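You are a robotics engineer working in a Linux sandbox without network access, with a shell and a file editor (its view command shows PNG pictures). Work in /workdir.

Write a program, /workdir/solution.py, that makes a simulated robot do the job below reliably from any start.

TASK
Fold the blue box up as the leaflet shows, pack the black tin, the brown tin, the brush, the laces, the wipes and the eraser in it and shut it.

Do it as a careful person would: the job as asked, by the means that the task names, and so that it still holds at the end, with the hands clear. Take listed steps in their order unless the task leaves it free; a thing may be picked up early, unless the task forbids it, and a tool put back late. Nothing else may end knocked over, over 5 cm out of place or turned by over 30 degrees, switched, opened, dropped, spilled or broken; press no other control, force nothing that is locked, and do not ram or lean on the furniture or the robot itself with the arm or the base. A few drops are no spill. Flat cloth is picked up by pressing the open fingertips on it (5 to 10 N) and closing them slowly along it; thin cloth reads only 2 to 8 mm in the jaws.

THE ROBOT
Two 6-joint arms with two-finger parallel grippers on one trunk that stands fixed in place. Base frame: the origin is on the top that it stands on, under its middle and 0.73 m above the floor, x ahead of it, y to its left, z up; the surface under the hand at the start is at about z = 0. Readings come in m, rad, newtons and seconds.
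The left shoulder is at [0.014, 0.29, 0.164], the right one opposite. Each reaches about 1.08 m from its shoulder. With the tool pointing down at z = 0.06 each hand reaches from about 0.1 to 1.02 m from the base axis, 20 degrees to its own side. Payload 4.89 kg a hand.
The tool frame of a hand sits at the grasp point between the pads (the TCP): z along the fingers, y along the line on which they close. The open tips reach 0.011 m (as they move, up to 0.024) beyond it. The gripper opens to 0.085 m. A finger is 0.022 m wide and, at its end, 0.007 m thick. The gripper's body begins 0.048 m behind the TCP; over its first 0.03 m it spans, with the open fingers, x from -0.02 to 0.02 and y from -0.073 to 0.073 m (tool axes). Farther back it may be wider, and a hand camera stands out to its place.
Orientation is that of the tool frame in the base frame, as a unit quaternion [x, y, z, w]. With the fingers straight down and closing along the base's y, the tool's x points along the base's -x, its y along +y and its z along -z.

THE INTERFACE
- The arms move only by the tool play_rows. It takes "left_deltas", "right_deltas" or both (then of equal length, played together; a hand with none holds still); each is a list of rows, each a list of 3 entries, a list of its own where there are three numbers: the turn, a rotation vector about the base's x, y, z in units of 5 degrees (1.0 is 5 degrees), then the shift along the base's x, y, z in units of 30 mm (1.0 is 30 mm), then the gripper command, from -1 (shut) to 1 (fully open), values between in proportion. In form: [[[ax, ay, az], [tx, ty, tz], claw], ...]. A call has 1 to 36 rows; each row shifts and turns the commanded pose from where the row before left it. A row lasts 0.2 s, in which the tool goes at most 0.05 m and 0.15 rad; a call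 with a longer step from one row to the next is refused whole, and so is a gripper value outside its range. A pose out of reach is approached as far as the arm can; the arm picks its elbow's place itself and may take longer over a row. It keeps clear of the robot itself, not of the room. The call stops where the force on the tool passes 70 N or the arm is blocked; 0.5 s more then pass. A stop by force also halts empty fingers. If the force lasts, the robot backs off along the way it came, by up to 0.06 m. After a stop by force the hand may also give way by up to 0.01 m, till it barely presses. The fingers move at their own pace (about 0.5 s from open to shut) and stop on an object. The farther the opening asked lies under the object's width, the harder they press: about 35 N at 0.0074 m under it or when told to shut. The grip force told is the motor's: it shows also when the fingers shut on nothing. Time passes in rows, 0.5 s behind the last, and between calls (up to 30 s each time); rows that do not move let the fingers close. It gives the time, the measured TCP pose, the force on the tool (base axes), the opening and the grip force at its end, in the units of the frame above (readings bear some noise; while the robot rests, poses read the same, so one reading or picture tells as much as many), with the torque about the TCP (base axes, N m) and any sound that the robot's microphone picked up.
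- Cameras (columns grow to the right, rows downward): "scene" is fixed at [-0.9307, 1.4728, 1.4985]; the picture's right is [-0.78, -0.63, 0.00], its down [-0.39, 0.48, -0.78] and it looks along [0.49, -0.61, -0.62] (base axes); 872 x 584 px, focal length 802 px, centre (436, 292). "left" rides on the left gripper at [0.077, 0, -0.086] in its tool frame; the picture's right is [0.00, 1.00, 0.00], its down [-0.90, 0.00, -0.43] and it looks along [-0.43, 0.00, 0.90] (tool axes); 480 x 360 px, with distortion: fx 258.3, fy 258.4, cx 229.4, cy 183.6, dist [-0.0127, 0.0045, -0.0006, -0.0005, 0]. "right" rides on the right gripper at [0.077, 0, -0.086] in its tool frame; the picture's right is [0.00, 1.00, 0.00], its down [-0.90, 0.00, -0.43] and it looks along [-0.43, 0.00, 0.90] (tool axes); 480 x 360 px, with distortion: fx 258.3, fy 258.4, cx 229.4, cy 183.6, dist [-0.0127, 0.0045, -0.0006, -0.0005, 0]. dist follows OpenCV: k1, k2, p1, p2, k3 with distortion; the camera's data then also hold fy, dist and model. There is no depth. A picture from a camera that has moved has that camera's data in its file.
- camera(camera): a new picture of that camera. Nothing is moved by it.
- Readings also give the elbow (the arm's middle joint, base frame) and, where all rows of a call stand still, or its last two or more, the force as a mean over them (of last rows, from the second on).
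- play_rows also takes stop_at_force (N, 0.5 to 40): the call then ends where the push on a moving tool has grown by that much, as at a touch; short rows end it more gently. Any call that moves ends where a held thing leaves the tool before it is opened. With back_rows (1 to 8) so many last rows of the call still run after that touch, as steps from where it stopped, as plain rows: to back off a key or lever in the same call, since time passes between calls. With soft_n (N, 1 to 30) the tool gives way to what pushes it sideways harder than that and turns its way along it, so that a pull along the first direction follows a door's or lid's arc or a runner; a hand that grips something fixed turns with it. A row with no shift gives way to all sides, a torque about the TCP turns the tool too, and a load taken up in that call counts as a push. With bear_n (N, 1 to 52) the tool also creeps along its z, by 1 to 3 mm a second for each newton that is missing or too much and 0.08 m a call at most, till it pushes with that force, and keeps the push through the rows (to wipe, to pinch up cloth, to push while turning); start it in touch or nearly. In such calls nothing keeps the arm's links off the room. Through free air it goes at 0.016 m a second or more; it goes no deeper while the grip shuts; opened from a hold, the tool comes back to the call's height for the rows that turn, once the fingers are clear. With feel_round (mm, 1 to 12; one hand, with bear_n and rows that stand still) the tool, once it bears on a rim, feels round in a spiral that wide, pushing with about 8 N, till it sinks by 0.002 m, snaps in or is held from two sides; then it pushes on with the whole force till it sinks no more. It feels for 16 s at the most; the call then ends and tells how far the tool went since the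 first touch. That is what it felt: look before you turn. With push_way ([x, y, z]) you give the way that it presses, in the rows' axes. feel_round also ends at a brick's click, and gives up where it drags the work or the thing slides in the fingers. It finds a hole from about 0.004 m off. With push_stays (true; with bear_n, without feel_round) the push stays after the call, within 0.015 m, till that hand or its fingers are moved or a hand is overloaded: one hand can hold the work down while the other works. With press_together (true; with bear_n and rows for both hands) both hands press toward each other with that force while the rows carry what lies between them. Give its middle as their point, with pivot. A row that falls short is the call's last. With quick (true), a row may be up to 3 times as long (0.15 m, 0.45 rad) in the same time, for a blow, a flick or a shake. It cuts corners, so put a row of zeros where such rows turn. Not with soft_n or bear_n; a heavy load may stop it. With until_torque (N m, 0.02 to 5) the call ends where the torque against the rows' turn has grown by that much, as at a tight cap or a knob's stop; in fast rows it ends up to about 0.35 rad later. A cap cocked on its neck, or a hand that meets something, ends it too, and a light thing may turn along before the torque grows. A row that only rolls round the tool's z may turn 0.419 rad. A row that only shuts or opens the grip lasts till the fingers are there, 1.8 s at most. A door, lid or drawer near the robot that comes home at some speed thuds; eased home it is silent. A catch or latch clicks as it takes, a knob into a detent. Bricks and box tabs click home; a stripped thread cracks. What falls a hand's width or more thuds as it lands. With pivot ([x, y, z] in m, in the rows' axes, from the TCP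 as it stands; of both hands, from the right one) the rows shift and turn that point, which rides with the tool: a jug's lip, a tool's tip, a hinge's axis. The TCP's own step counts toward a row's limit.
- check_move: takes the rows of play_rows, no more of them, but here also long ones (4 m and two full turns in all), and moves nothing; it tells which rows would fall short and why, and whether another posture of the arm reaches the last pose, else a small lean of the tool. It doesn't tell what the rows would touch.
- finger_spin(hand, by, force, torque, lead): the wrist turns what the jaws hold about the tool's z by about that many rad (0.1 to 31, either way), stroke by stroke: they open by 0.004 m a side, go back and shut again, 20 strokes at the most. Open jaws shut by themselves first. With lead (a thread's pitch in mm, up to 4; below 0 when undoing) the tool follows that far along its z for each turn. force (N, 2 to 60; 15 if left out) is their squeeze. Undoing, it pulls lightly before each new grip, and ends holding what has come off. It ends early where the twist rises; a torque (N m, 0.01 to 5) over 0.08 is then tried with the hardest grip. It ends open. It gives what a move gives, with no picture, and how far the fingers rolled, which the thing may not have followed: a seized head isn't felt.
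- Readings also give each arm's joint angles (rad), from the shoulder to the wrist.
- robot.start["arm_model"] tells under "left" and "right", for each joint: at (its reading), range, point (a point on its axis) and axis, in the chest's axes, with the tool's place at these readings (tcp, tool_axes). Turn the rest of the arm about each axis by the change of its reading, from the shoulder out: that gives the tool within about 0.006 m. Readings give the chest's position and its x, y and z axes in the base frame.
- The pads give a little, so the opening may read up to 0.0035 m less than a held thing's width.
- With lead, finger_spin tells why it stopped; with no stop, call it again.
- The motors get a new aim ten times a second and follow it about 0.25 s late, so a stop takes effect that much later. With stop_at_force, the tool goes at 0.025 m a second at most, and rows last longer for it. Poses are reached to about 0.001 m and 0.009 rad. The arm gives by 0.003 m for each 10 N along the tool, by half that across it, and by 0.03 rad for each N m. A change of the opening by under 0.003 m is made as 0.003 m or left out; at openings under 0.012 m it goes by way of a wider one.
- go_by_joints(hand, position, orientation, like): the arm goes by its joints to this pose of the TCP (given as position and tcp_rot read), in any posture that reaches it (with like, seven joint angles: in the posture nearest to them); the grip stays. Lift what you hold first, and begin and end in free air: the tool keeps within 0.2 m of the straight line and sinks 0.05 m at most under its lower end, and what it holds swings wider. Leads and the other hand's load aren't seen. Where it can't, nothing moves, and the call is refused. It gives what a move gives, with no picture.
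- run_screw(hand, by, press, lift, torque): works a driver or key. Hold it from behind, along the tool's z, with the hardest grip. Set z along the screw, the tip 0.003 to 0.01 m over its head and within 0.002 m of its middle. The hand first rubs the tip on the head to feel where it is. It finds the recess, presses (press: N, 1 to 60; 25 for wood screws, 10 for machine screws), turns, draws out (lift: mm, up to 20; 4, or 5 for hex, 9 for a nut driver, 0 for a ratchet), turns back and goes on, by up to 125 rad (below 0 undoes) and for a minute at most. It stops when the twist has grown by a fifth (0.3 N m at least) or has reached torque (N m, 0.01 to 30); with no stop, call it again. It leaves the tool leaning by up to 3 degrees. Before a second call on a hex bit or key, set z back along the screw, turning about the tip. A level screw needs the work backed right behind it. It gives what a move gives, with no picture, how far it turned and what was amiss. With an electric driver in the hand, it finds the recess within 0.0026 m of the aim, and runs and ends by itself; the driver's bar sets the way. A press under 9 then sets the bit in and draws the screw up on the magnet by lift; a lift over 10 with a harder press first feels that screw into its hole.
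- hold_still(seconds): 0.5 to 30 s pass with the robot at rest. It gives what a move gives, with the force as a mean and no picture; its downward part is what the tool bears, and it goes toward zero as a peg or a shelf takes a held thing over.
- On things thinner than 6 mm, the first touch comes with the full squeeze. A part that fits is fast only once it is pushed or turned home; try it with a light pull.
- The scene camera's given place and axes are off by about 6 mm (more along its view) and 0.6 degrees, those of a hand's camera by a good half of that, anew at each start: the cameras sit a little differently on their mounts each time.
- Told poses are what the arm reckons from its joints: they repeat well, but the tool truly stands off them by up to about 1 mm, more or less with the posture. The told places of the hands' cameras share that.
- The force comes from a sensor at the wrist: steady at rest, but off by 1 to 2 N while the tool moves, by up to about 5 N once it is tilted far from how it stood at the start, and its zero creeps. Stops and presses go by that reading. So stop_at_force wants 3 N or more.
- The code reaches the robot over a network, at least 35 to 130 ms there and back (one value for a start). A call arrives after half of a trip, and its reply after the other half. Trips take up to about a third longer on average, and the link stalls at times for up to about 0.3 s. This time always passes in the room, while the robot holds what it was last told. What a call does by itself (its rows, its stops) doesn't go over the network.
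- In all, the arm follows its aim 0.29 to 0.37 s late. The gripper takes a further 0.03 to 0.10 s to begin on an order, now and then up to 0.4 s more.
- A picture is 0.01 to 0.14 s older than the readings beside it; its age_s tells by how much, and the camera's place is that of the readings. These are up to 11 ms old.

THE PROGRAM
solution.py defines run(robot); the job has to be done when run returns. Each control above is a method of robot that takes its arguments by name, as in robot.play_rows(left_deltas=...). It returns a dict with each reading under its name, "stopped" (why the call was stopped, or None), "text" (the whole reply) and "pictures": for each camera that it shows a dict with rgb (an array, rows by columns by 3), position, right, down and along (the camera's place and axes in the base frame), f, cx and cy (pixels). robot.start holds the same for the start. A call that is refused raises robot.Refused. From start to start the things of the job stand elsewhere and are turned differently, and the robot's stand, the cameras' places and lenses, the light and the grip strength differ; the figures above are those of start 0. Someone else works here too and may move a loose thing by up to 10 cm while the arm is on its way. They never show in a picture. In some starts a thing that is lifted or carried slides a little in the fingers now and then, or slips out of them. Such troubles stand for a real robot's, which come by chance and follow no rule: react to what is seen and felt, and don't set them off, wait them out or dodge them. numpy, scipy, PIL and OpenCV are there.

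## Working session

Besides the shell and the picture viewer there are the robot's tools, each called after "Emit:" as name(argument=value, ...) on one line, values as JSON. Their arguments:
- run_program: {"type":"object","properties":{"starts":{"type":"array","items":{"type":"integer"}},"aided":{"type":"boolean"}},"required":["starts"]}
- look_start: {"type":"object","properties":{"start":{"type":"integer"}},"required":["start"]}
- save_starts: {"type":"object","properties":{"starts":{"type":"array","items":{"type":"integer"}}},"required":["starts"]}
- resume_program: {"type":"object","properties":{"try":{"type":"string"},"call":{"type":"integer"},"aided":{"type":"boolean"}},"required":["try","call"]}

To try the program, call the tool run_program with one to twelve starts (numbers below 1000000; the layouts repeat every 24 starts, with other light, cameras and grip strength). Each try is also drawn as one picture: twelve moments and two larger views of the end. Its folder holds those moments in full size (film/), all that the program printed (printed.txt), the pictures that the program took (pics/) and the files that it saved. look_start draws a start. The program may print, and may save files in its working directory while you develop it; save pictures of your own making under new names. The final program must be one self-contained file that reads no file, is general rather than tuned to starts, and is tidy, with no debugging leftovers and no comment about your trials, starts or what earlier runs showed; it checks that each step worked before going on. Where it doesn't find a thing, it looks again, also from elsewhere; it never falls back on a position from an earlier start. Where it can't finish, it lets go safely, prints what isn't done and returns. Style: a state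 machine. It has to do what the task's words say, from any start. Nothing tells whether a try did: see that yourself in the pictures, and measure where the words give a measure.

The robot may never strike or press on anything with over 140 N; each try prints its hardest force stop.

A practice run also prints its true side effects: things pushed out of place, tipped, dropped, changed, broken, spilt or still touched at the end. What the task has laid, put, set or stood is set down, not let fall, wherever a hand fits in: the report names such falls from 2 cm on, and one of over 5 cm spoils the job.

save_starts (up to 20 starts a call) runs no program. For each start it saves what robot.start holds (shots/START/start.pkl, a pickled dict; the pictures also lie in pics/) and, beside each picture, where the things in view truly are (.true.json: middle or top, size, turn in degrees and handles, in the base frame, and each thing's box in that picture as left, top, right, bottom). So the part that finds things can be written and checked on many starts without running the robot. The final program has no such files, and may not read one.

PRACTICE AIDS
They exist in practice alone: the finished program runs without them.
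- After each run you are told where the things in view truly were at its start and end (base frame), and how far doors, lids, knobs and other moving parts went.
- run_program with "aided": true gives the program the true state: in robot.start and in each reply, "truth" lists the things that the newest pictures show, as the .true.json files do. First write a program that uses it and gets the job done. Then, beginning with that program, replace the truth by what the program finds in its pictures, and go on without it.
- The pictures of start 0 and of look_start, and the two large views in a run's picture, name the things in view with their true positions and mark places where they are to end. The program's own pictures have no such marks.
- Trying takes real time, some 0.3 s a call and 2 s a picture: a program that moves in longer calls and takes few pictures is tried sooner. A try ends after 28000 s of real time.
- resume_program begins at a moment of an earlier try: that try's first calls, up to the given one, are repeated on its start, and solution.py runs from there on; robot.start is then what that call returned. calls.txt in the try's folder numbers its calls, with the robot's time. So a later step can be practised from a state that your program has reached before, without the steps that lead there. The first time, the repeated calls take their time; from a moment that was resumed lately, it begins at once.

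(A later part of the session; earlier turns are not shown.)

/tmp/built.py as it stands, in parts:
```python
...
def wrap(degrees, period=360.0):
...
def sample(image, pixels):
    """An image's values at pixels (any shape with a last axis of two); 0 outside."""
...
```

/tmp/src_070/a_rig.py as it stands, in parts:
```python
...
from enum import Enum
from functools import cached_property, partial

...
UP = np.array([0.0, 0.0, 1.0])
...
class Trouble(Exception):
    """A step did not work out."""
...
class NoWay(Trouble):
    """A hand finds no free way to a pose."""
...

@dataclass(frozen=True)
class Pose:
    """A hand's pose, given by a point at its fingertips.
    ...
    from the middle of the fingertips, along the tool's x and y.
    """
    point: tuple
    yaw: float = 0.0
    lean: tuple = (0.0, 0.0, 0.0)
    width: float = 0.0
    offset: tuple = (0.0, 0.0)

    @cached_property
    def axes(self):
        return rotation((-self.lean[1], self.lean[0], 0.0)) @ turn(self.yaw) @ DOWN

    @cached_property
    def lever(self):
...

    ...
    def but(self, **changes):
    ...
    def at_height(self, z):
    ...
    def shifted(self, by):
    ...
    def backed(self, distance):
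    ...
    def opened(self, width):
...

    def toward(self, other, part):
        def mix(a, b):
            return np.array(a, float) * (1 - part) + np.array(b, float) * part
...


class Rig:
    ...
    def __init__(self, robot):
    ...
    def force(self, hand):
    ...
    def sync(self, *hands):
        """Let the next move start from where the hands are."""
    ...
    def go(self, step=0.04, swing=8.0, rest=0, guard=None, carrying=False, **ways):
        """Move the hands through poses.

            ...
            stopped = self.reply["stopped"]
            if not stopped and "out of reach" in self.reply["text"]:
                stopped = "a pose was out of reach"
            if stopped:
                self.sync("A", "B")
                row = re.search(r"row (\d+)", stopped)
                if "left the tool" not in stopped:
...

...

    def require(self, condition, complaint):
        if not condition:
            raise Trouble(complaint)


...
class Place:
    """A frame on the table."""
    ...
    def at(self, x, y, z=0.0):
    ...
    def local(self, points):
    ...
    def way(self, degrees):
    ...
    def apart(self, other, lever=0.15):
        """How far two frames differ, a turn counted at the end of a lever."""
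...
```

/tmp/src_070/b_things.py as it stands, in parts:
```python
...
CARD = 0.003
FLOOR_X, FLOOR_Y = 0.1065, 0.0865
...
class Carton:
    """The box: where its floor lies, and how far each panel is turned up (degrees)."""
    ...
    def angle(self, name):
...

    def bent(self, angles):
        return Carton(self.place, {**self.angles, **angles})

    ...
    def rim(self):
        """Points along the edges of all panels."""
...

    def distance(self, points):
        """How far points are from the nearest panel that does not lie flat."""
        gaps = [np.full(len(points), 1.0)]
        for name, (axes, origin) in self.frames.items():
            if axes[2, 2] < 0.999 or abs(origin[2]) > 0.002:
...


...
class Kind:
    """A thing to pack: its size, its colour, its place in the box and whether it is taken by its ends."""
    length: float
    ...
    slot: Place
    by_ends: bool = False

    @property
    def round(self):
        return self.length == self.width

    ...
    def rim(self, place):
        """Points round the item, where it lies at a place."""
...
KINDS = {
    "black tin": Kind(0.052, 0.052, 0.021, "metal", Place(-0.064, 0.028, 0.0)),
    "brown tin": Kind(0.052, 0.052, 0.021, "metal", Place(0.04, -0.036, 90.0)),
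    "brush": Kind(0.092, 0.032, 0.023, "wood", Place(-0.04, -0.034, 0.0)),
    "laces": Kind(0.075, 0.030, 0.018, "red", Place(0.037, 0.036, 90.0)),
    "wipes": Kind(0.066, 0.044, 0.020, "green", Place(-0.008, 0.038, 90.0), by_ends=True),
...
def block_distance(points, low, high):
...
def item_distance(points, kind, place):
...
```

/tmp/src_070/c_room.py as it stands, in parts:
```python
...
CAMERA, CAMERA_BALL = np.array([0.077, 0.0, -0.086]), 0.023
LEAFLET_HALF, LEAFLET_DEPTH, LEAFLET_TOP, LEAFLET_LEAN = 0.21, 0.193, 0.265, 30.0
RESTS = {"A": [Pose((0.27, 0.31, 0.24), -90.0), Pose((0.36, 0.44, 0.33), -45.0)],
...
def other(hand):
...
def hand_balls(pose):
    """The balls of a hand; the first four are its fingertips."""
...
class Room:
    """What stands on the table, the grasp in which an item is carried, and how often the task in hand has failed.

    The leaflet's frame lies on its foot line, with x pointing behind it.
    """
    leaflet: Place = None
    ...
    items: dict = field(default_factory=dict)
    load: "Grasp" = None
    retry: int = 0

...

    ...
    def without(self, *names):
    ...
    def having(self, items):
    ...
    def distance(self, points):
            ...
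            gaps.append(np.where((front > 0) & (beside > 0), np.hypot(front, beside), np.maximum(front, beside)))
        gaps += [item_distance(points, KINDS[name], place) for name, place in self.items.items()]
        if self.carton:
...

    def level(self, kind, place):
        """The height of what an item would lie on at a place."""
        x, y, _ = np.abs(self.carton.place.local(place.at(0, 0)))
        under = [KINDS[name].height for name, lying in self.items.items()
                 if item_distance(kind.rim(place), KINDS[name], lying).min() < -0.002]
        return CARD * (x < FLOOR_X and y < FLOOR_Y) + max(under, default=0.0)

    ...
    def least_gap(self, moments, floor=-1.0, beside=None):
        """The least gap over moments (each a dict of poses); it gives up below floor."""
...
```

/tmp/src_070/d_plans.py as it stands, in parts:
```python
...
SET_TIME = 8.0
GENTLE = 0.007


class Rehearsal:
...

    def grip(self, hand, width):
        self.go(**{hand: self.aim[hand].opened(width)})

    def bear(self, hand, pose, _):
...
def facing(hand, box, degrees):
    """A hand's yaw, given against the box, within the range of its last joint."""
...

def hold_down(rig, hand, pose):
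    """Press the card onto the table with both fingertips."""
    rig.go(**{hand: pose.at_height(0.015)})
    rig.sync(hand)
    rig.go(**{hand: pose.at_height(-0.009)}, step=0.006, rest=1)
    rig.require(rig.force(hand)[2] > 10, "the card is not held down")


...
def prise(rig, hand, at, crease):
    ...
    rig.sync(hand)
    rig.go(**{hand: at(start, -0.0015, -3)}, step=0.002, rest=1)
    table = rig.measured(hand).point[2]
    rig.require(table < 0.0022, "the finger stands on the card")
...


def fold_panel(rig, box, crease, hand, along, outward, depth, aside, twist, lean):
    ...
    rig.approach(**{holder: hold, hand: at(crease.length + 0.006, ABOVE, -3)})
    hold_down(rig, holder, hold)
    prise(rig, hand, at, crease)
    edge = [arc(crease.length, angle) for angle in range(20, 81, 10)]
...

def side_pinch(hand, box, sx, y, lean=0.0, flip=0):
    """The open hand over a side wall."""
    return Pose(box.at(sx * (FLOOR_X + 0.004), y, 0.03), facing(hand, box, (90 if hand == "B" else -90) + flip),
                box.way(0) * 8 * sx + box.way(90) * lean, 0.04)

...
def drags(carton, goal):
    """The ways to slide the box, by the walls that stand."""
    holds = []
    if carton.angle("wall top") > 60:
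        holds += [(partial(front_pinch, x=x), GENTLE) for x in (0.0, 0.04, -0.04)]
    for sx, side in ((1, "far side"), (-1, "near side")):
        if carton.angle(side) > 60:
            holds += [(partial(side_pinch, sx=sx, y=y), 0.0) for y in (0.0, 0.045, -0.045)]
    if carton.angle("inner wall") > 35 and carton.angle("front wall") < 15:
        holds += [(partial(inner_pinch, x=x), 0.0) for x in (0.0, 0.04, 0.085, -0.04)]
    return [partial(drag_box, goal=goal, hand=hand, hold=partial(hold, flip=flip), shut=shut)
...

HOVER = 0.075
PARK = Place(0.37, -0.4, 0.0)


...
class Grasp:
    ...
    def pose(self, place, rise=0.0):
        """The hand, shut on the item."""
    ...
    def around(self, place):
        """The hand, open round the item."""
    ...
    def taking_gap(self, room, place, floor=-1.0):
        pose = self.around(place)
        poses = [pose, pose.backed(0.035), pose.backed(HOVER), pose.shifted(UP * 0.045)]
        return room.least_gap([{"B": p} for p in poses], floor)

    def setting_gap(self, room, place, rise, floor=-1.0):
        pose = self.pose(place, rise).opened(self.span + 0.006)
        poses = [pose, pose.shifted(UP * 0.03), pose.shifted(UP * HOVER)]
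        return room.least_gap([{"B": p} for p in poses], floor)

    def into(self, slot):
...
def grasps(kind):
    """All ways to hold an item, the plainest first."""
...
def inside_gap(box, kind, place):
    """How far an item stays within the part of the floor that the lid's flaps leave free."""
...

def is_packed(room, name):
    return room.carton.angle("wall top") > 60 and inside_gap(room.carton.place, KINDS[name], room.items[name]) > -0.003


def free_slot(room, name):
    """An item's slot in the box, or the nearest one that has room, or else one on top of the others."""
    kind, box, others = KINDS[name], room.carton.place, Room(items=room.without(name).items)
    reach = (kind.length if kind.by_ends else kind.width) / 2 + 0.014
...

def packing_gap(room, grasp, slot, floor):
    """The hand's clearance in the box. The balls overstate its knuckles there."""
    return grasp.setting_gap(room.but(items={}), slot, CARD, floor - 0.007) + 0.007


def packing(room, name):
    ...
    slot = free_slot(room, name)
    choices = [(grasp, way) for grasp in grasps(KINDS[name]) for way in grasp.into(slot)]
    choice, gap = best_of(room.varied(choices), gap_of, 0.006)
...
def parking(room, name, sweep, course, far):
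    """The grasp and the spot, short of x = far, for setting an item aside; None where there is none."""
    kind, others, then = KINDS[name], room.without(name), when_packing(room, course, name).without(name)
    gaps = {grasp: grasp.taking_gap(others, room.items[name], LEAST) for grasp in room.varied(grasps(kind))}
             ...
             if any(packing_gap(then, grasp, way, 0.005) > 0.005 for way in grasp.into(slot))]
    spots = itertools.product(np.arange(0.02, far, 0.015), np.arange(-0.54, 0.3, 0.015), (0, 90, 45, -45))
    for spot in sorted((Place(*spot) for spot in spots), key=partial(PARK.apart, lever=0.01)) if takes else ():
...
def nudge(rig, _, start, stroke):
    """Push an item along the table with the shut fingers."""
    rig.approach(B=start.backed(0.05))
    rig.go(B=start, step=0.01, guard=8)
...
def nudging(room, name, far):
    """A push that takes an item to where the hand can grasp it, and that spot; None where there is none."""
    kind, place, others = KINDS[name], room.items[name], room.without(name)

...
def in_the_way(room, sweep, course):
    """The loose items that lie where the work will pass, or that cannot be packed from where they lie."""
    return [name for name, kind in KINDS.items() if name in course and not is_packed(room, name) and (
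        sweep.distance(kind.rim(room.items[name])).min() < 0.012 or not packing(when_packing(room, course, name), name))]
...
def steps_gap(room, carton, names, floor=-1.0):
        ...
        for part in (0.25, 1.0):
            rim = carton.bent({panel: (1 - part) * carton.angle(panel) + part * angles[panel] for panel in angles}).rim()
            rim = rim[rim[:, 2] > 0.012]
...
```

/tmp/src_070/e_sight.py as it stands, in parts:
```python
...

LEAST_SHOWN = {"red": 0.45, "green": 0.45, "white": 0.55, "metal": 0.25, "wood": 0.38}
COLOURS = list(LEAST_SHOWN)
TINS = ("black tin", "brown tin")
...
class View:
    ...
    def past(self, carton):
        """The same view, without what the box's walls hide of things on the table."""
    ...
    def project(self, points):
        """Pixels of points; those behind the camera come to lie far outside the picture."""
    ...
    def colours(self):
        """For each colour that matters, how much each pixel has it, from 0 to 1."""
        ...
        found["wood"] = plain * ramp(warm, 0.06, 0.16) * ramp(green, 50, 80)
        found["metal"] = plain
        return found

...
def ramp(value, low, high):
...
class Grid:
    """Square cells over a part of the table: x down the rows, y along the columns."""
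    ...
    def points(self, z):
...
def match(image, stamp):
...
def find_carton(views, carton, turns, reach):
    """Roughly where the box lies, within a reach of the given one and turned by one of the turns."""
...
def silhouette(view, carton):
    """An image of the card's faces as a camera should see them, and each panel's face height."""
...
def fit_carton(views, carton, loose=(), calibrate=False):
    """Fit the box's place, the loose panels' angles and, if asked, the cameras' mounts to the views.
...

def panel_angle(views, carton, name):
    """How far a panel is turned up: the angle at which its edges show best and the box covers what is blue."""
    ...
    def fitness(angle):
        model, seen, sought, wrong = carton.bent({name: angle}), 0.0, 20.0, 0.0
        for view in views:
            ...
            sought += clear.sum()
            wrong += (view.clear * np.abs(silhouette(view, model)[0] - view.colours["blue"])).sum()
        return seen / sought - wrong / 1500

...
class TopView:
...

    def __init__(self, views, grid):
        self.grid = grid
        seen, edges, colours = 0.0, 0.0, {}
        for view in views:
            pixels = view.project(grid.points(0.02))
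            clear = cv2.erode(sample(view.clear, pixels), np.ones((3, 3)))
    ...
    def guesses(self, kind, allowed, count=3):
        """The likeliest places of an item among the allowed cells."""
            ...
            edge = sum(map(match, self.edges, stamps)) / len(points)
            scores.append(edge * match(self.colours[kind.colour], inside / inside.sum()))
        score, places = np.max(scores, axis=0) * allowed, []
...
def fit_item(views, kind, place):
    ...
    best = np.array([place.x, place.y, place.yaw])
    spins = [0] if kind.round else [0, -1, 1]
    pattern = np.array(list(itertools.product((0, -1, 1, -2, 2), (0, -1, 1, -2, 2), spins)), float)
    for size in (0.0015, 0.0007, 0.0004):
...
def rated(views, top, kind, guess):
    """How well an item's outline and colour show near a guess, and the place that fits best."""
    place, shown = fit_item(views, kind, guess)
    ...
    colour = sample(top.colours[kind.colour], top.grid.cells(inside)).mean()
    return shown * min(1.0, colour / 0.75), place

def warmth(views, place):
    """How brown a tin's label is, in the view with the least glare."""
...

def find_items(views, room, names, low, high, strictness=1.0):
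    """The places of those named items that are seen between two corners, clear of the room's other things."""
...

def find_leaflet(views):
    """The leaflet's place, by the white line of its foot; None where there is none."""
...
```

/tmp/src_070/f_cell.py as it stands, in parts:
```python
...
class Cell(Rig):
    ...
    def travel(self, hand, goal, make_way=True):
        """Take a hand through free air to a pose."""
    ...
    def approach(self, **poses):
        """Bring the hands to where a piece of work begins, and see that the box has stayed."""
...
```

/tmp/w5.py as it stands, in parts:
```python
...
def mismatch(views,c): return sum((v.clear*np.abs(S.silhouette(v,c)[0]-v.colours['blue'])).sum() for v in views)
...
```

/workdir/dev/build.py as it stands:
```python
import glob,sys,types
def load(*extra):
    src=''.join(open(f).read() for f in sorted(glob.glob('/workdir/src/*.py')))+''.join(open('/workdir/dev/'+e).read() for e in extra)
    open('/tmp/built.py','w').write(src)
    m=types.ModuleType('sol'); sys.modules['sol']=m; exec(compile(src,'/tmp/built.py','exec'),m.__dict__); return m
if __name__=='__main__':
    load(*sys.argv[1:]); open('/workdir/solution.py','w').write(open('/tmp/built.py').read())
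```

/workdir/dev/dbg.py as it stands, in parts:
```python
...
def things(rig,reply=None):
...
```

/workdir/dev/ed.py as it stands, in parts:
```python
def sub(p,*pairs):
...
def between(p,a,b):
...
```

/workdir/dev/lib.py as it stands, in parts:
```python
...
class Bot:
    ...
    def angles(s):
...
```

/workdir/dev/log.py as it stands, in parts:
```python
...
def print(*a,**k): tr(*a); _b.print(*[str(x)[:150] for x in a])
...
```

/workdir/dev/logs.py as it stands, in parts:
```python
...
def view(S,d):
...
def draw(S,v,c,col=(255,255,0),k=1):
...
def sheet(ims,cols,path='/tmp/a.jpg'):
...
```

View /workdir/start0/pics/000_scene.png

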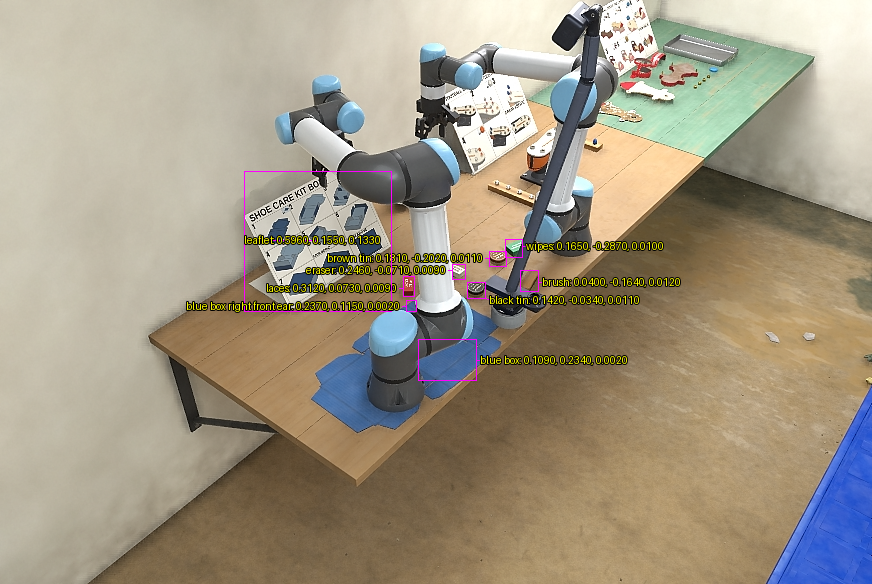

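```bash
cd /workdir && cat > /tmp/ed1.py <<'E'
import sys; sys.path.insert(0,'/workdir/dev')
from ed import sub,between
A,B,C,D,E_,F,G=['/workdir/src/'+n for n in('a_rig.py','b_things.py','c_room.py','d_plans.py','e_sight.py','f_cell.py','g_job.py')]
sub(A,
('''    def toward(self, other, part):
        def mix(a, b):''','''    def apart(self, other):
        """How far two tool poses differ, a turn counted at the wrist."""
        return float(np.linalg.norm(self.tcp - other.tcp) + 0.17 * np.abs(self.axes - other.axes).max())

    def toward(self, other, part):
        def mix(a, b):'''),
('''            if not stopped and "out of reach" in self.reply["text"]:
                stopped = "a pose was out of reach"
            if stopped:
''','''            if not stopped and "out of reach" in self.reply["text"]:
                self.sync("A", "B")
                raise NoWay("a pose was out of reach")
            if stopped:
'''),
('''    def require(self, condition, complaint):
        if not condition:
            raise Trouble(complaint)''','''    def require(self, condition, complaint, trouble=Trouble):
        if not condition:
            raise trouble(complaint)'''))
sub(B,
('''    def bent(self, angles):
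        return Carton(self.place, {**self.angles, **angles})''','''    def bent(self, angles, part=1.0):
        """The box, with some panels turned to new angles, or a part of the way there."""
        turned = {name: (1 - part) * self.angle(name) + part * angle for name, angle in angles.items()}
        return Carton(self.place, {**self.angles, **turned})'''),
('''    """A thing to pack: its size, its colour, its place in the box and whether it is taken by its ends."""''',
'''    """A thing to pack: its size as it lies, the colour that covers a share of its top, its place in the box
    and whether it is taken by its ends."""'''),
('''    by_ends: bool = False

''','''    by_ends: bool = False
    share: float = 0.75

'''),
('''    @cached_property
    def marks(self):''','''    def tumbled(self):
        """The other ways in which the item can come to lie."""
        side = replace(self, width=self.height, height=self.width)
        if self.colour == "wood":
            return [replace(side, colour="bristles", share=0.35), replace(self, colour="bristles", share=0.7)]
        return [] if self.round else [side]

    @cached_property
    def marks(self):'''))
sub(C,
('''LEAFLET_HALF, LEAFLET_DEPTH''','''NEIGHBOURS = [((-1.0, -2.0, -1.0), (2.0, -0.52, 0.05)), ((0.54, -2.0, -1.0), (2.0, -0.2, 0.1))]
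LEAFLET_HALF, LEAFLET_DEPTH'''),
('''    """What stands on the table, the grasp in which an item is carried, and how often the task in hand has failed.

    The leaflet's frame lies on its foot line, with x pointing behind it.
    """''','''    """What stands on the table, and what has been learnt about it.

    The leaflet's frame lies on its foot line, with x pointing behind it. items holds the items' places, kinds
    the way that each lies, and fallen those that have left the fingers. load is the grasp in which one is
    carried, barred holds poses that hand B could not reach, and retry counts the failures of the task in hand.
    """'''),
('''    load: "Grasp" = None
    retry''','''    kinds: dict = field(default_factory=KINDS.copy)
    fallen: frozenset = frozenset()
    load: "Grasp" = None
    barred: tuple = ()
    retry'''),
('''    def distance(self, points):
        """How far points are from the leaflet, the items and the box."""
        gaps = [np.full(len(points), 1.0)]
''','''    def bars(self, pose):
        return any(pose.apart(barred) < 0.04 for barred in self.barred)

    def encloses(self, place):
        """Whether a place lies on the box's floor."""
        x, y, _ = np.abs(self.carton.place.local(place.at(0, 0))) if self.carton else np.ones(3)
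        return x < FLOOR_X and y < FLOOR_Y

    def distance(self, points):
        """How far points are from the leaflet, the items, the box and the parts of the table that others use."""
        gaps = [block_distance(points, low, high) for low, high in NEIGHBOURS]
'''),
('item_distance(points, KINDS[name], place) for','item_distance(points, self.kinds[name], place) for'),
('''        x, y, _ = np.abs(self.carton.place.local(place.at(0, 0)))
        under = [KINDS[name].height for name, lying in self.items.items()
                 if item_distance(kind.rim(place), KINDS[name], lying).min() < -0.002]
        return CARD * (x < FLOOR_X and y < FLOOR_Y) + max(under, default=0.0)''','''        under = [self.kinds[name].height for name, lying in self.items.items()
                 if item_distance(kind.rim(place), self.kinds[name], lying).min() < -0.002]
        return CARD * self.encloses(place) + max(under, default=0.0)'''))
sub(D,
('''GENTLE = 0.007
''','''GENTLE = 0.007
SIDE_GIVE = 0.0003
'''),
('''    def grip(self, hand, width):
        self.go(**{hand: self.aim[hand].opened(width)})
''','''    def travel(self, hand, pose):
        self.go(**{hand: pose})

    def grip(self, hand, width):
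        self.go(**{hand: self.aim[hand].opened(width)})
'''),
('''def hold_down(rig, hand, pose):
    """Press the card onto the table with both fingertips."""
    rig.go(**{hand: pose.at_height(0.015)})
    rig.sync(hand)
    rig.go(**{hand: pose.at_height(-0.009)}, step=0.006, rest=1)
    rig.require(rig.force(hand)[2] > 10, "the card is not held down")
''','''def hold_down(rig, hand, pose, brace=(0.0, 0.0, 0.0)):
    """Press the card onto the table with both fingertips, with no sideways force but that to brace it with."""
    rig.go(**{hand: pose.at_height(0.015)})
    rig.sync(hand)
    free, down = rig.force(hand), pose.at_height(-0.01)
    rig.go(**{hand: down}, step=0.006, rest=1)
    push = rig.force(hand) - free
    rig.require(push[2] > 10, "the card is not held down")
    rig.go(**{hand: down.shifted(SIDE_GIVE * (push + brace) * (1, 1, 0))}, rest=1)
'''),
('''    rig.go(**{hand: at(start, -0.0015, -3)}, step=0.002, rest=1)
''','''    rig.go(**{hand: at(start, 0.0025, -3)}, step=0.003)
    rig.go(**{hand: at(start, -0.0012, -3)}, step=0.0005, rest=1)
'''),
('''    hold_down(rig, holder, hold)
    prise''','''    hold_down(rig, holder, hold, 4.0 * hinge.way(0))
    prise'''),
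('''def side_pinch(hand, box, sx, y, lean=0.0, flip=0):
    """The open hand over a side wall."""
    return Pose(box.at(sx * (FLOOR_X + 0.004), y, 0.03), facing(hand, box, (90 if hand == "B" else -90) + flip),
                box.way(0) * 8 * sx + box.way(90) * lean, 0.04)''','''def side_pinch(hand, box, sx, y, lean=0.0, flip=0, slant=8.0):
    """The open hand over a side wall that slants outward."""
    return Pose(box.at(sx * (FLOOR_X + 0.0005 * slant), y, 0.03), facing(hand, box, (90 if hand == "B" else -90) + flip),
                box.way(0) * slant * sx + box.way(90) * lean, 0.04)'''),
('''    """The ways to slide the box, by the walls that stand."""
    holds = []
    if carton.angle("wall top") > 60:
        holds += [(partial(front_pinch, x=x), GENTLE) for x in (0.0, 0.04, -0.04)]
    for sx, side in ((1, "far side"), (-1, "near side")):
        if carton.angle(side) > 60:
            holds += [(partial(side_pinch, sx=sx, y=y), 0.0) for y in (0.0, 0.045, -0.045)]
''','''    """The ways to slide the box, by the walls that stand."""
    holds = []
    for sx, side in ((1, "far side"), (-1, "near side")):
        if carton.angle(side) > 60:
            slant = 8.0 if carton.angle(side) < 85 else 0.0
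            holds += [(partial(side_pinch, sx=sx, y=y, slant=slant), 0.0) for y in (0.0, 0.045, -0.045)]
    if carton.angle("wall top") > 60:
        holds += [(partial(front_pinch, x=x), GENTLE) for x in (0.0, 0.04, -0.04)]
'''),
('''HOVER = 0.075
''','''HOVER = 0.075
KNUCKLE = 0.007
'''),
('''        pose = self.around(place)
        poses = [pose, pose.backed(0.035), pose.backed(HOVER), pose.shifted(UP * 0.045)]
        return room.least_gap([{"B": p} for p in poses], floor)
''','''        pose = self.around(place)
        return reaching_gap(room, place, [pose, pose.backed(0.035), pose.backed(HOVER), pose.shifted(UP * 0.045)], floor)
'''),
('''        poses = [pose, pose.shifted(UP * 0.03), pose.shifted(UP * HOVER)]
        return room.least_gap([{"B": p} for p in poses], floor)
''','''        return reaching_gap(room, place, [pose, pose.shifted(UP * 0.03), pose.shifted(UP * HOVER)], floor)
'''),
('''@dataclass(frozen=True)
class Grasp:''','''def reaching_gap(room, place, poses, floor):
    """The clearance for hand B's poses at a place, the lowest first. In the box, the balls overstate its knuckles."""
    if room.bars(poses[0]):
        return -1.0
    tips, spare = hand_balls(poses[0])[:4], KNUCKLE * room.encloses(place)
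    return min((room.distance(tips[:, :3]) - tips[:, 3]).min(), room.least_gap([{"B": p} for p in poses], floor - spare) + spare)


@dataclass(frozen=True)
class Grasp:'''),
('''def is_packed(room, name):
    return room.carton.angle("wall top") > 60 and inside_gap(room.carton.place, KINDS[name], room.items[name]) > -0.003
''','''def is_packed(room, name):
    """Whether an item has been set down in the box."""
    return (room.carton.angle("wall top") > 60 and name not in room.fallen
            and inside_gap(room.carton.place, room.kinds[name], room.items[name]) > -0.003)
'''),
('kind, box, others = KINDS[name], room.carton.place, Room(items=room.without(name).items)','kind, box, others = room.kinds[name], room.carton.place, room.without(name).but(carton=None)'),
('''def packing_gap(room, grasp, slot, floor):
    """The hand's clearance in the box. The balls overstate its knuckles there."""
    return grasp.setting_gap(room.but(items={}), slot, CARD, floor - 0.007) + 0.007
''','''def packing_gap(room, grasp, slot, floor):
    """The hand's clearance from all but the items, whose slots leave room for it."""
    return grasp.setting_gap(room.but(items={}), slot, CARD, floor)
'''),
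('for grasp in grasps(KINDS[name]) for way','for grasp in grasps(room.kinds[name]) for way'),
('kind, others, then = KINDS[name], room','kind, others, then = room.kinds[name], room'),
('np.arange(-0.54, 0.3, 0.015)','np.arange(-0.48, 0.3, 0.015)'),
('    rig.approach(B=start.backed(0.05))','    rig.travel("B", start.backed(0.05))'),
('kind, place, others = KINDS[name], room.items[name]','kind, place, others = room.kinds[name], room.items[name]'),
('for name, kind in KINDS.items() if name in course and','for name, kind in room.kinds.items() if name in course and'),
('rim = carton.bent({panel: (1 - part) * carton.angle(panel) + part * angles[panel] for panel in angles}).rim()','rim = carton.bent(angles, part).rim()'))
sub(E_,
('''"metal": 0.25, "wood": 0.38}''','''"metal": 0.25, "wood": 0.38, "bristles": 0.42}'''),
('''        found["metal"] = plain
''','''        found["bristles"] = plain * ramp(-green, -100, -70)
        found["metal"] = plain
'''),
('''def panel_angle(views, carton, name):''','''def mismatch(views, carton):
    """By how many pixels the box's silhouette differs from what is blue."""
    return sum((view.clear * np.abs(silhouette(view, carton)[0] - view.colours["blue"])).sum() for view in views)


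def locate_carton(views, shapes):
    """Where the box lies, if it is bent like one of some shapes and about where they are, or has been moved."""
    def fitted(carton):
        return fit_carton(views, carton, [name for name in ("far side", "near side") if carton.angle(name) > 60])[0]

    best = min(map(fitted, shapes), key=partial(mismatch, views))
    moved = [fitted(find_carton(views, shape, range(-60, 61, 4), 0.13)) for shape in {0: shapes[0], len(shapes) - 1: shapes[-1]}.values()]
    return min([best, *moved], key=partial(mismatch, views)).place


def panel_angle(views, carton, name):'''),
('''model, seen, sought, wrong = carton.bent({name: angle}), 0.0, 20.0, 0.0''','''model, seen, sought = carton.bent({name: angle}), 0.0, 20.0'''),
('''            wrong += (view.clear * np.abs(silhouette(view, model)[0] - view.colours["blue"])).sum()
        return seen / sought - wrong / 1500''','''        return seen / sought - mismatch(views, model) / 1500'''),
('''    def __init__(self, views, grid):
        self.grid = grid''','''    def __init__(self, views, grid, height):
        self.grid = grid'''),
('view.project(grid.points(0.02))','view.project(grid.points(height))'),
('''    spins = [0] if kind.round else [0, -1, 1]
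    pattern = np.array(list(itertools.product((0, -1, 1, -2, 2), (0, -1, 1, -2, 2), spins)), float)''','''    shifts, spins = (sorted(range(-most, most + 1), key=abs) for most in ((4, 0) if kind.round else (2, 1)))
    pattern = np.array(list(itertools.product(shifts, shifts, spins)), float)'''),
('''    """How well an item's outline and colour show near a guess, and the place that fits best."""''','''    """How well an item's outline and colour show near a guess (1: just well enough), and the place that fits best."""'''),
('''    return shown * min(1.0, colour / 0.75), place''','''    return shown * min(1.0, colour / kind.share) / LEAST_SHOWN[kind.colour], place'''),
(between(E_,'def find_items(','def find_leaflet('),'''def find_items(views, room, names, low, high, strictness=1.0, tumbled=False):
    """The room with those named items that are seen between two corners, clear of its other things.

    An item is looked for as it last lay, or else in all the ways that it can lie.
    """
    views = [view.past(room.carton) for view in views]
    grid = Grid(np.subtract(low, 0.05), np.add(high, 0.05), 0.0025)
    top = cache(partial(TopView, views, grid))
    within = ((grid.xy > low) & (grid.xy < high)).all(axis=-1)
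    room = room.without(*names)
    for name in sorted(names, key=lambda name: COLOURS.index(KINDS[name].colour)):
        free = room.but(carton=None).distance(grid.points(0.01).reshape(-1, 3)).reshape(within.shape) > 0.01
        fits = []
        for kind in [KINDS[name], *KINDS[name].tumbled()] if tumbled else [room.kinds[name]]:
            plane = top(round(kind.height, 2))
            fits += [(*rated(views, plane, kind, guess), kind) for guess in plane.guesses(kind, within & free)]
        score, place, kind = max(fits, key=lambda fit: fit[0])
        if score > strictness:
            room = room.having({name: place}).but(kinds={**room.kinds, name: kind})
    if set(TINS) <= set(names):
        tins = sorted((room.items[name] for name in TINS if name in room.items), key=partial(warmth, views))
        lone_brown = len(tins) == 1 and warmth(views, tins[0]) > 0.165
        room = room.without(*TINS).having(dict(zip(TINS[::-1] if lone_brown else TINS, tins)))
    return room


'''))
sub(A,('from functools import cached_property, partial','from functools import cache, cached_property, partial'))
E
python /tmp/ed1.py && python --version && cat > /tmp/v2.py <<'E'
import sys,time; sys.path.insert(0,'/workdir/dev')
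import build,logs,pickle,glob,data,numpy as np
S=build.load('dbg.py')
R=[]; _r=S.rated
def rated(v,t,k,g):
    r=_r(v,t,k,g); R.append((k,r)); return r
S.rated=rated
def show():
    best={}
    for k,(s,p) in R:
        key=(k.colour,k.height)
        if s>best.get(key,(-1,))[0]: best[key]=(s,p)
    return best
for f in sorted(glob.glob('/workdir/runs/071_*/log.pkl'))+['/workdir/runs/070_start18/log.pkl']:
    for e in pickle.load(open(f,'rb')):
        if e['kind'] not in('fallen','search'): continue
        name=e['subject']; t=e['truth'][name]; vs=[logs.view(S,d) for d in e['views']]
        if e['kind']=='fallen': vs=vs[:3]
        room=S.Room(None,S.Carton(S.Place(*e['expected'][0]),e['expected'][1]),{n:S.Place(*p) for n,p in e['items'].items()})
        m=np.array(e.get('near',t['centre'])[:2]); R.clear(); t0=time.time()
        out=S.find_items(vs,room,[name],m-.13,m+.13,1.0,True)
        print(f.split('/')[-2],name,'h %.3f tilt %d'%(t['foot_top_z'][1]-t['foot_top_z'][0],t['tilt']),' | '.join('%s %.3f %.2f e%.0f'%(*k,s,1e3*np.hypot(p.x-t['centre'][0],p.y-t['centre'][1])) for k,(s,p) in show().items()),'%.1fs'%(time.time()-t0))
E
python /tmp/v2.py
```

```text
Python 3.13.15
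071_start10 brush h 0.034 tilt 83 wood 0.023 1.15 e10 | bristles 0.032 1.72 e5 | bristles 0.023 1.12 e5 1.1s
071_start10 brush h 0.032 tilt 90 wood 0.023 0.93 e30 | bristles 0.032 1.62 e5 | bristles 0.023 0.50 e5 1.0s
071_start10 wipes h 0.020 tilt 0 green 0.020 1.67 e1 | green 0.044 1.27 e8 0.6s
071_start10 eraser h 0.018 tilt 0 white 0.018 1.62 e1 | white 0.030 1.30 e6 0.6s
071_start12 brush h 0.034 tilt 83 wood 0.023 0.75 e14 | bristles 0.032 1.58 e5 | bristles 0.023 1.20 e3 1.1s
071_start12 wipes h 0.020 tilt 0 green 0.020 1.59 e1 | green 0.044 1.24 e10 0.6s
071_start12 eraser h 0.018 tilt 0 white 0.018 1.60 e1 | white 0.030 1.21 e7 0.6s
071_start12 brush h 0.034 tilt 83 wood 0.023 0.82 e4 | bristles 0.032 1.51 e4 | bristles 0.023 0.94 e5 1.0s
071_start12 wipes h 0.020 tilt 0 green 0.020 1.61 e1 | green 0.044 1.24 e10 0.6s
071_start4 brush h 0.034 tilt 83 wood 0.023 0.90 e63 | bristles 0.032 1.19 e14 | bristles 0.023 1.11 e7 1.1s
071_start4 laces h 0.018 tilt 0 red 0.018 1.64 e1 | red 0.030 1.04 e7 0.8s
071_start4 laces h 0.018 tilt 0 red 0.018 1.62 e2 | red 0.030 0.98 e7 0.8s
071_start4 wipes h 0.020 tilt 0 green 0.020 1.68 e1 | green 0.044 1.06 e8 0.6s
071_start4 eraser h 0.018 tilt 0 white 0.018 1.65 e1 | white 0.030 1.28 e7 0.6s
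070_start18 brush h 0.034 tilt 83 wood 0.023 0.52 e19 | bristles 0.032 1.40 e15 | bristles 0.023 1.28 e13 3.2s
070_start18 brush h 0.034 tilt 83 wood 0.023 0.47 e17 | bristles 0.032 1.45 e16 | bristles 0.023 1.18 e4 3.2s
070_start18 brush h 0.034 tilt 83 wood 0.023 0.68 e35 | bristles 0.032 1.49 e16 | bristles 0.023 1.16 e4 3.1s
070_start18 brush h 0.034 tilt 83 wood 0.023 0.49 e20 | bristles 0.032 1.39 e15 | bristles 0.023 1.25 e13 3.2s
```

```bash
cd /workdir && cat > /tmp/v3.py <<'E'
import sys,time; sys.path.insert(0,'/workdir/dev')
import build,logs,pickle,glob,data,numpy as np,cv2
S=build.load('dbg.py'); ims=[]
for f in sorted(glob.glob('/workdir/runs/071_*/log.pkl'))+['/workdir/runs/070_start18/log.pkl']:
    for e in pickle.load(open(f,'rb')):
        if e['kind'] not in('fallen','search') or e['subject']!='brush': continue
        name=e['subject']; t=e['truth'][name]; al=[logs.view(S,d) for d in e['views']]; vs=al[:3] if e['kind']=='fallen' else al
        room=S.Room(None,S.Carton(S.Place(*e['expected'][0]),e['expected'][1]),{n:S.Place(*p) for n,p in e['items'].items()})
        m=np.array(e.get('near',t['centre'])[:2]); tp=S.Place(*t['centre'][:2],t['yaw'])
        out=S.find_items(vs,room,[name],m-.13,m+.13,1.0,True); p=out.items[name]; k=out.kinds[name]
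        o=[np.round(tp.local(p.at(0,0))[:2]*1e3),round(S.wrap(p.yaw-tp.yaw,180),1)]; p2=None
        if e['kind']=='fallen' and len(al)>3:
            m=np.array([p.x,p.y]); p2=S.find_items(al[3:],out,[name],m-.03,m+.03,.7).items.get(name)
            o+=[p2 and np.round(tp.local(p2.at(0,0))[:2]*1e3),p2 and round(S.wrap(p2.yaw-tp.yaw,180),1)]
        print(f.split('/')[-2],*o)
        use=sorted(al,key=lambda v:-S.sample(v.clear,v.project(np.array([tp.at(0,0,.02)])))[0]/np.linalg.norm(v.position-tp.at(0,0)))[:4]
        while len(use)<4: use.append(use[0])
        for v in use:
            im=logs.draw(S,v,None,k=3).copy()
            for q,col in((p,(0,255,255)),(p2,(0,255,0))):
                if q:
                    c=np.array([q.at(i*k.length/2,j*k.width/2,k.height) for i,j in((1,1),(1,-1),(-1,-1),(-1,1))])
                    cv2.polylines(im,[np.int32((v.project(c)+.5)*3)],1,col,1,cv2.LINE_AA)
            u=np.int32(v.project(tp.at(0,0,.02))*3); im=cv2.copyMakeBorder(im,300,300,300,300,0); u=np.clip(u+300,160,np.array(im.shape[1::-1])-160); ims.append(im[u[1]-140:u[1]+140,u[0]-160:u[0]+160])
        if e['kind']=='search': break
logs.sheet(ims[8:],4)
E
python /tmp/v3.py
```

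```text
071_start10 [5. 1.] 0.6 [ 2. -0.] -0.1
071_start10 [5. 1.] -0.5 [-5.  1.] 0.0
071_start12 [-4. -2.] 0.5 [-6. -1.] 0.0
071_start12 [ 4. -1.] -0.2 [-6. -1.] -0.1
071_start4 [ 4. 14.] 0.0 [-5. 13.] 0.2
070_start18 [  4. -15.] -0.6
```

View /tmp/a.jpg

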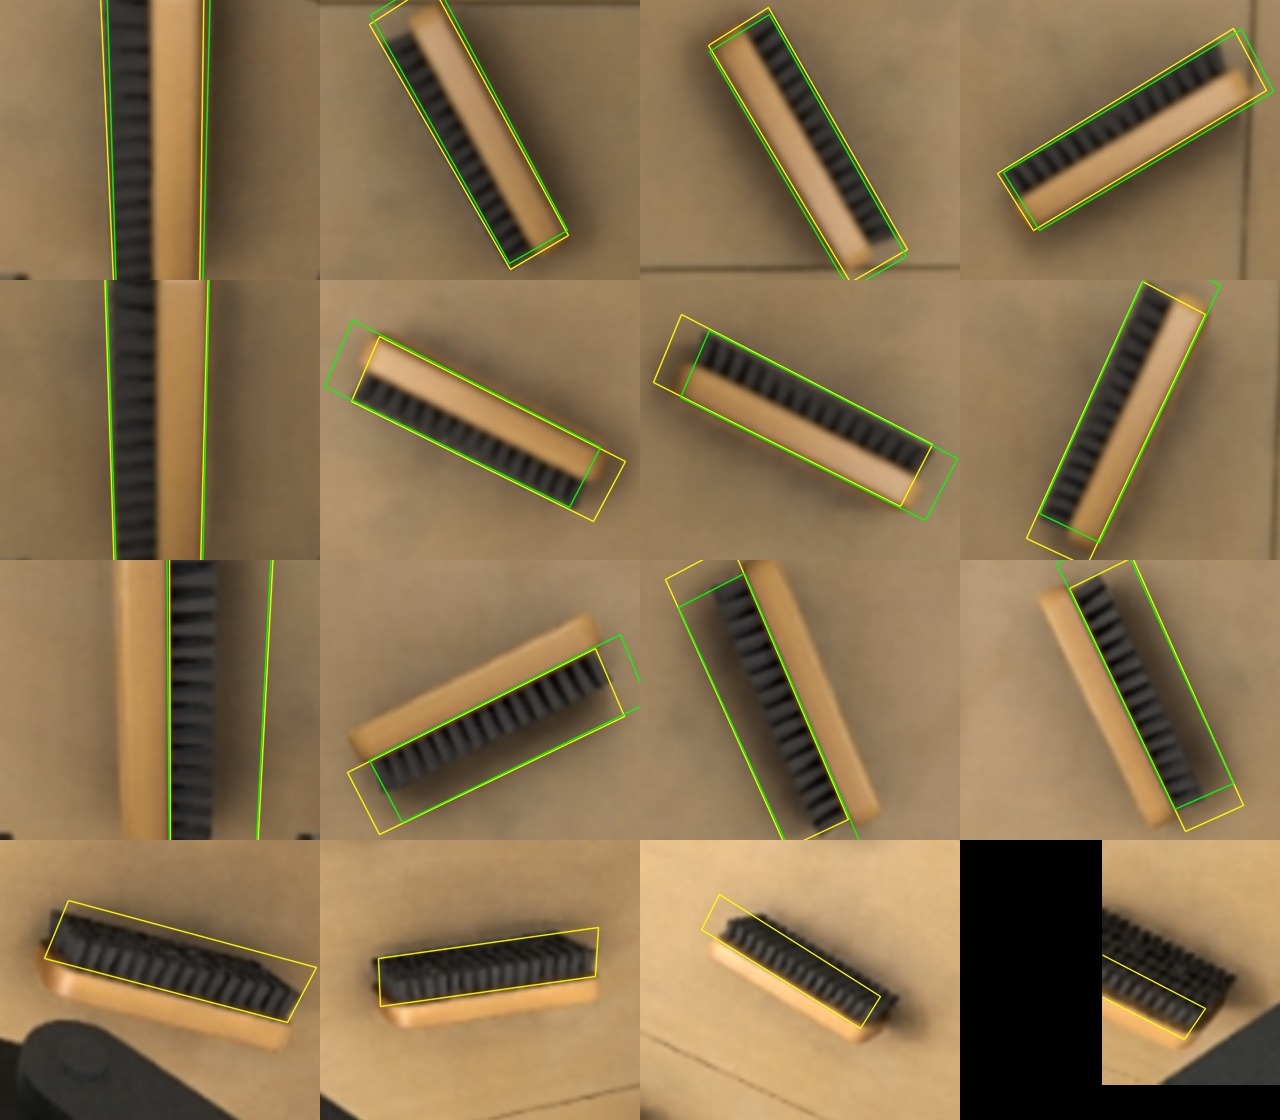

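```bash
cd /workdir && cat > /tmp/ed2.py <<'E'
import sys; sys.path.insert(0,'/workdir/dev')
from ed import sub,between
A,B,C,D,E_,F,G=['/workdir/src/'+n for n in('a_rig.py','b_things.py','c_room.py','d_plans.py','e_sight.py','f_cell.py','g_job.py')]
sub(B,('''    """A thing to pack: its size as it lies, the colour that covers a share of its top, its place in the box
    and whether it is taken by its ends."""''','''    """A thing to pack: its size as it lies, its colour, its place in the box, whether it is taken by its ends,
    and the least and the most of its top that has the colour."""'''),
('    share: float = 0.75\n','    shares: tuple = (0.75, 1.0)\n'),
(between(B,'    def tumbled(self):','    @cached_property\n    def marks'),'''    def likeness(self, share):
        """How well a share of the item's colour suits it, from 0 to 1."""
        least, most = self.shares
        return np.interp(share, (0.0, least, most, most + 0.4), (0.0, 1.0, 1.0, 0.0))

    def ways_to_lie(self):
        side = replace(self, width=self.height, height=self.width)
        if self.colour == "wood":
            side = replace(side, colour="bristles", shares=(0.35, 0.55))
        return [self] if self.round else [self, side]

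'''))
sub(E_,('edge * match(self.colours[kind.colour], inside / inside.sum()))','edge * kind.likeness(match(self.colours[kind.colour], inside / inside.sum())))'),
('shown * min(1.0, colour / kind.share) /','shown * kind.likeness(colour) /'),
('[KINDS[name], *KINDS[name].tumbled()] if','KINDS[name].ways_to_lie() if'))
E
python /tmp/ed2.py; python /tmp/v2.py | grep brush; python /tmp/v3.py
```

```text
071_start10 brush h 0.034 tilt 83 wood 0.023 0.95 e6 | bristles 0.032 1.72 e5 0.7s
071_start10 brush h 0.032 tilt 90 wood 0.023 0.93 e30 | bristles 0.032 1.63 e5 0.7s
071_start12 brush h 0.034 tilt 83 wood 0.023 0.98 e8 | bristles 0.032 1.58 e5 0.8s
071_start12 brush h 0.034 tilt 83 wood 0.023 0.87 e4 | bristles 0.032 1.51 e4 0.8s
071_start4 brush h 0.034 tilt 83 wood 0.023 0.90 e63 | bristles 0.032 1.32 e4 0.7s
070_start18 brush h 0.034 tilt 83 wood 0.023 0.73 e6 | bristles 0.032 1.49 e5 2.4s
070_start18 brush h 0.034 tilt 83 wood 0.023 1.02 e4 | bristles 0.032 1.59 e7 2.0s
070_start18 brush h 0.034 tilt 83 wood 0.023 1.03 e4 | bristles 0.032 1.66 e6 2.5s
070_start18 brush h 0.034 tilt 83 wood 0.023 0.71 e7 | bristles 0.032 1.45 e5 2.4s
071_start10 [5. 1.] 0.6 [ 2. -0.] -0.1
071_start10 [5. 1.] -0.5 [-4.  1.] 0.0
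071_start12 [-5. -2.] 0.5 [-6. -1.] 0.0
071_start12 [ 4. -1.] -0.2 [-6. -1.] -0.1
071_start4 [-3.  2.] 0.2 [-3.  1.] 0.2
070_start18 [ 3. -4.] 0.0
```

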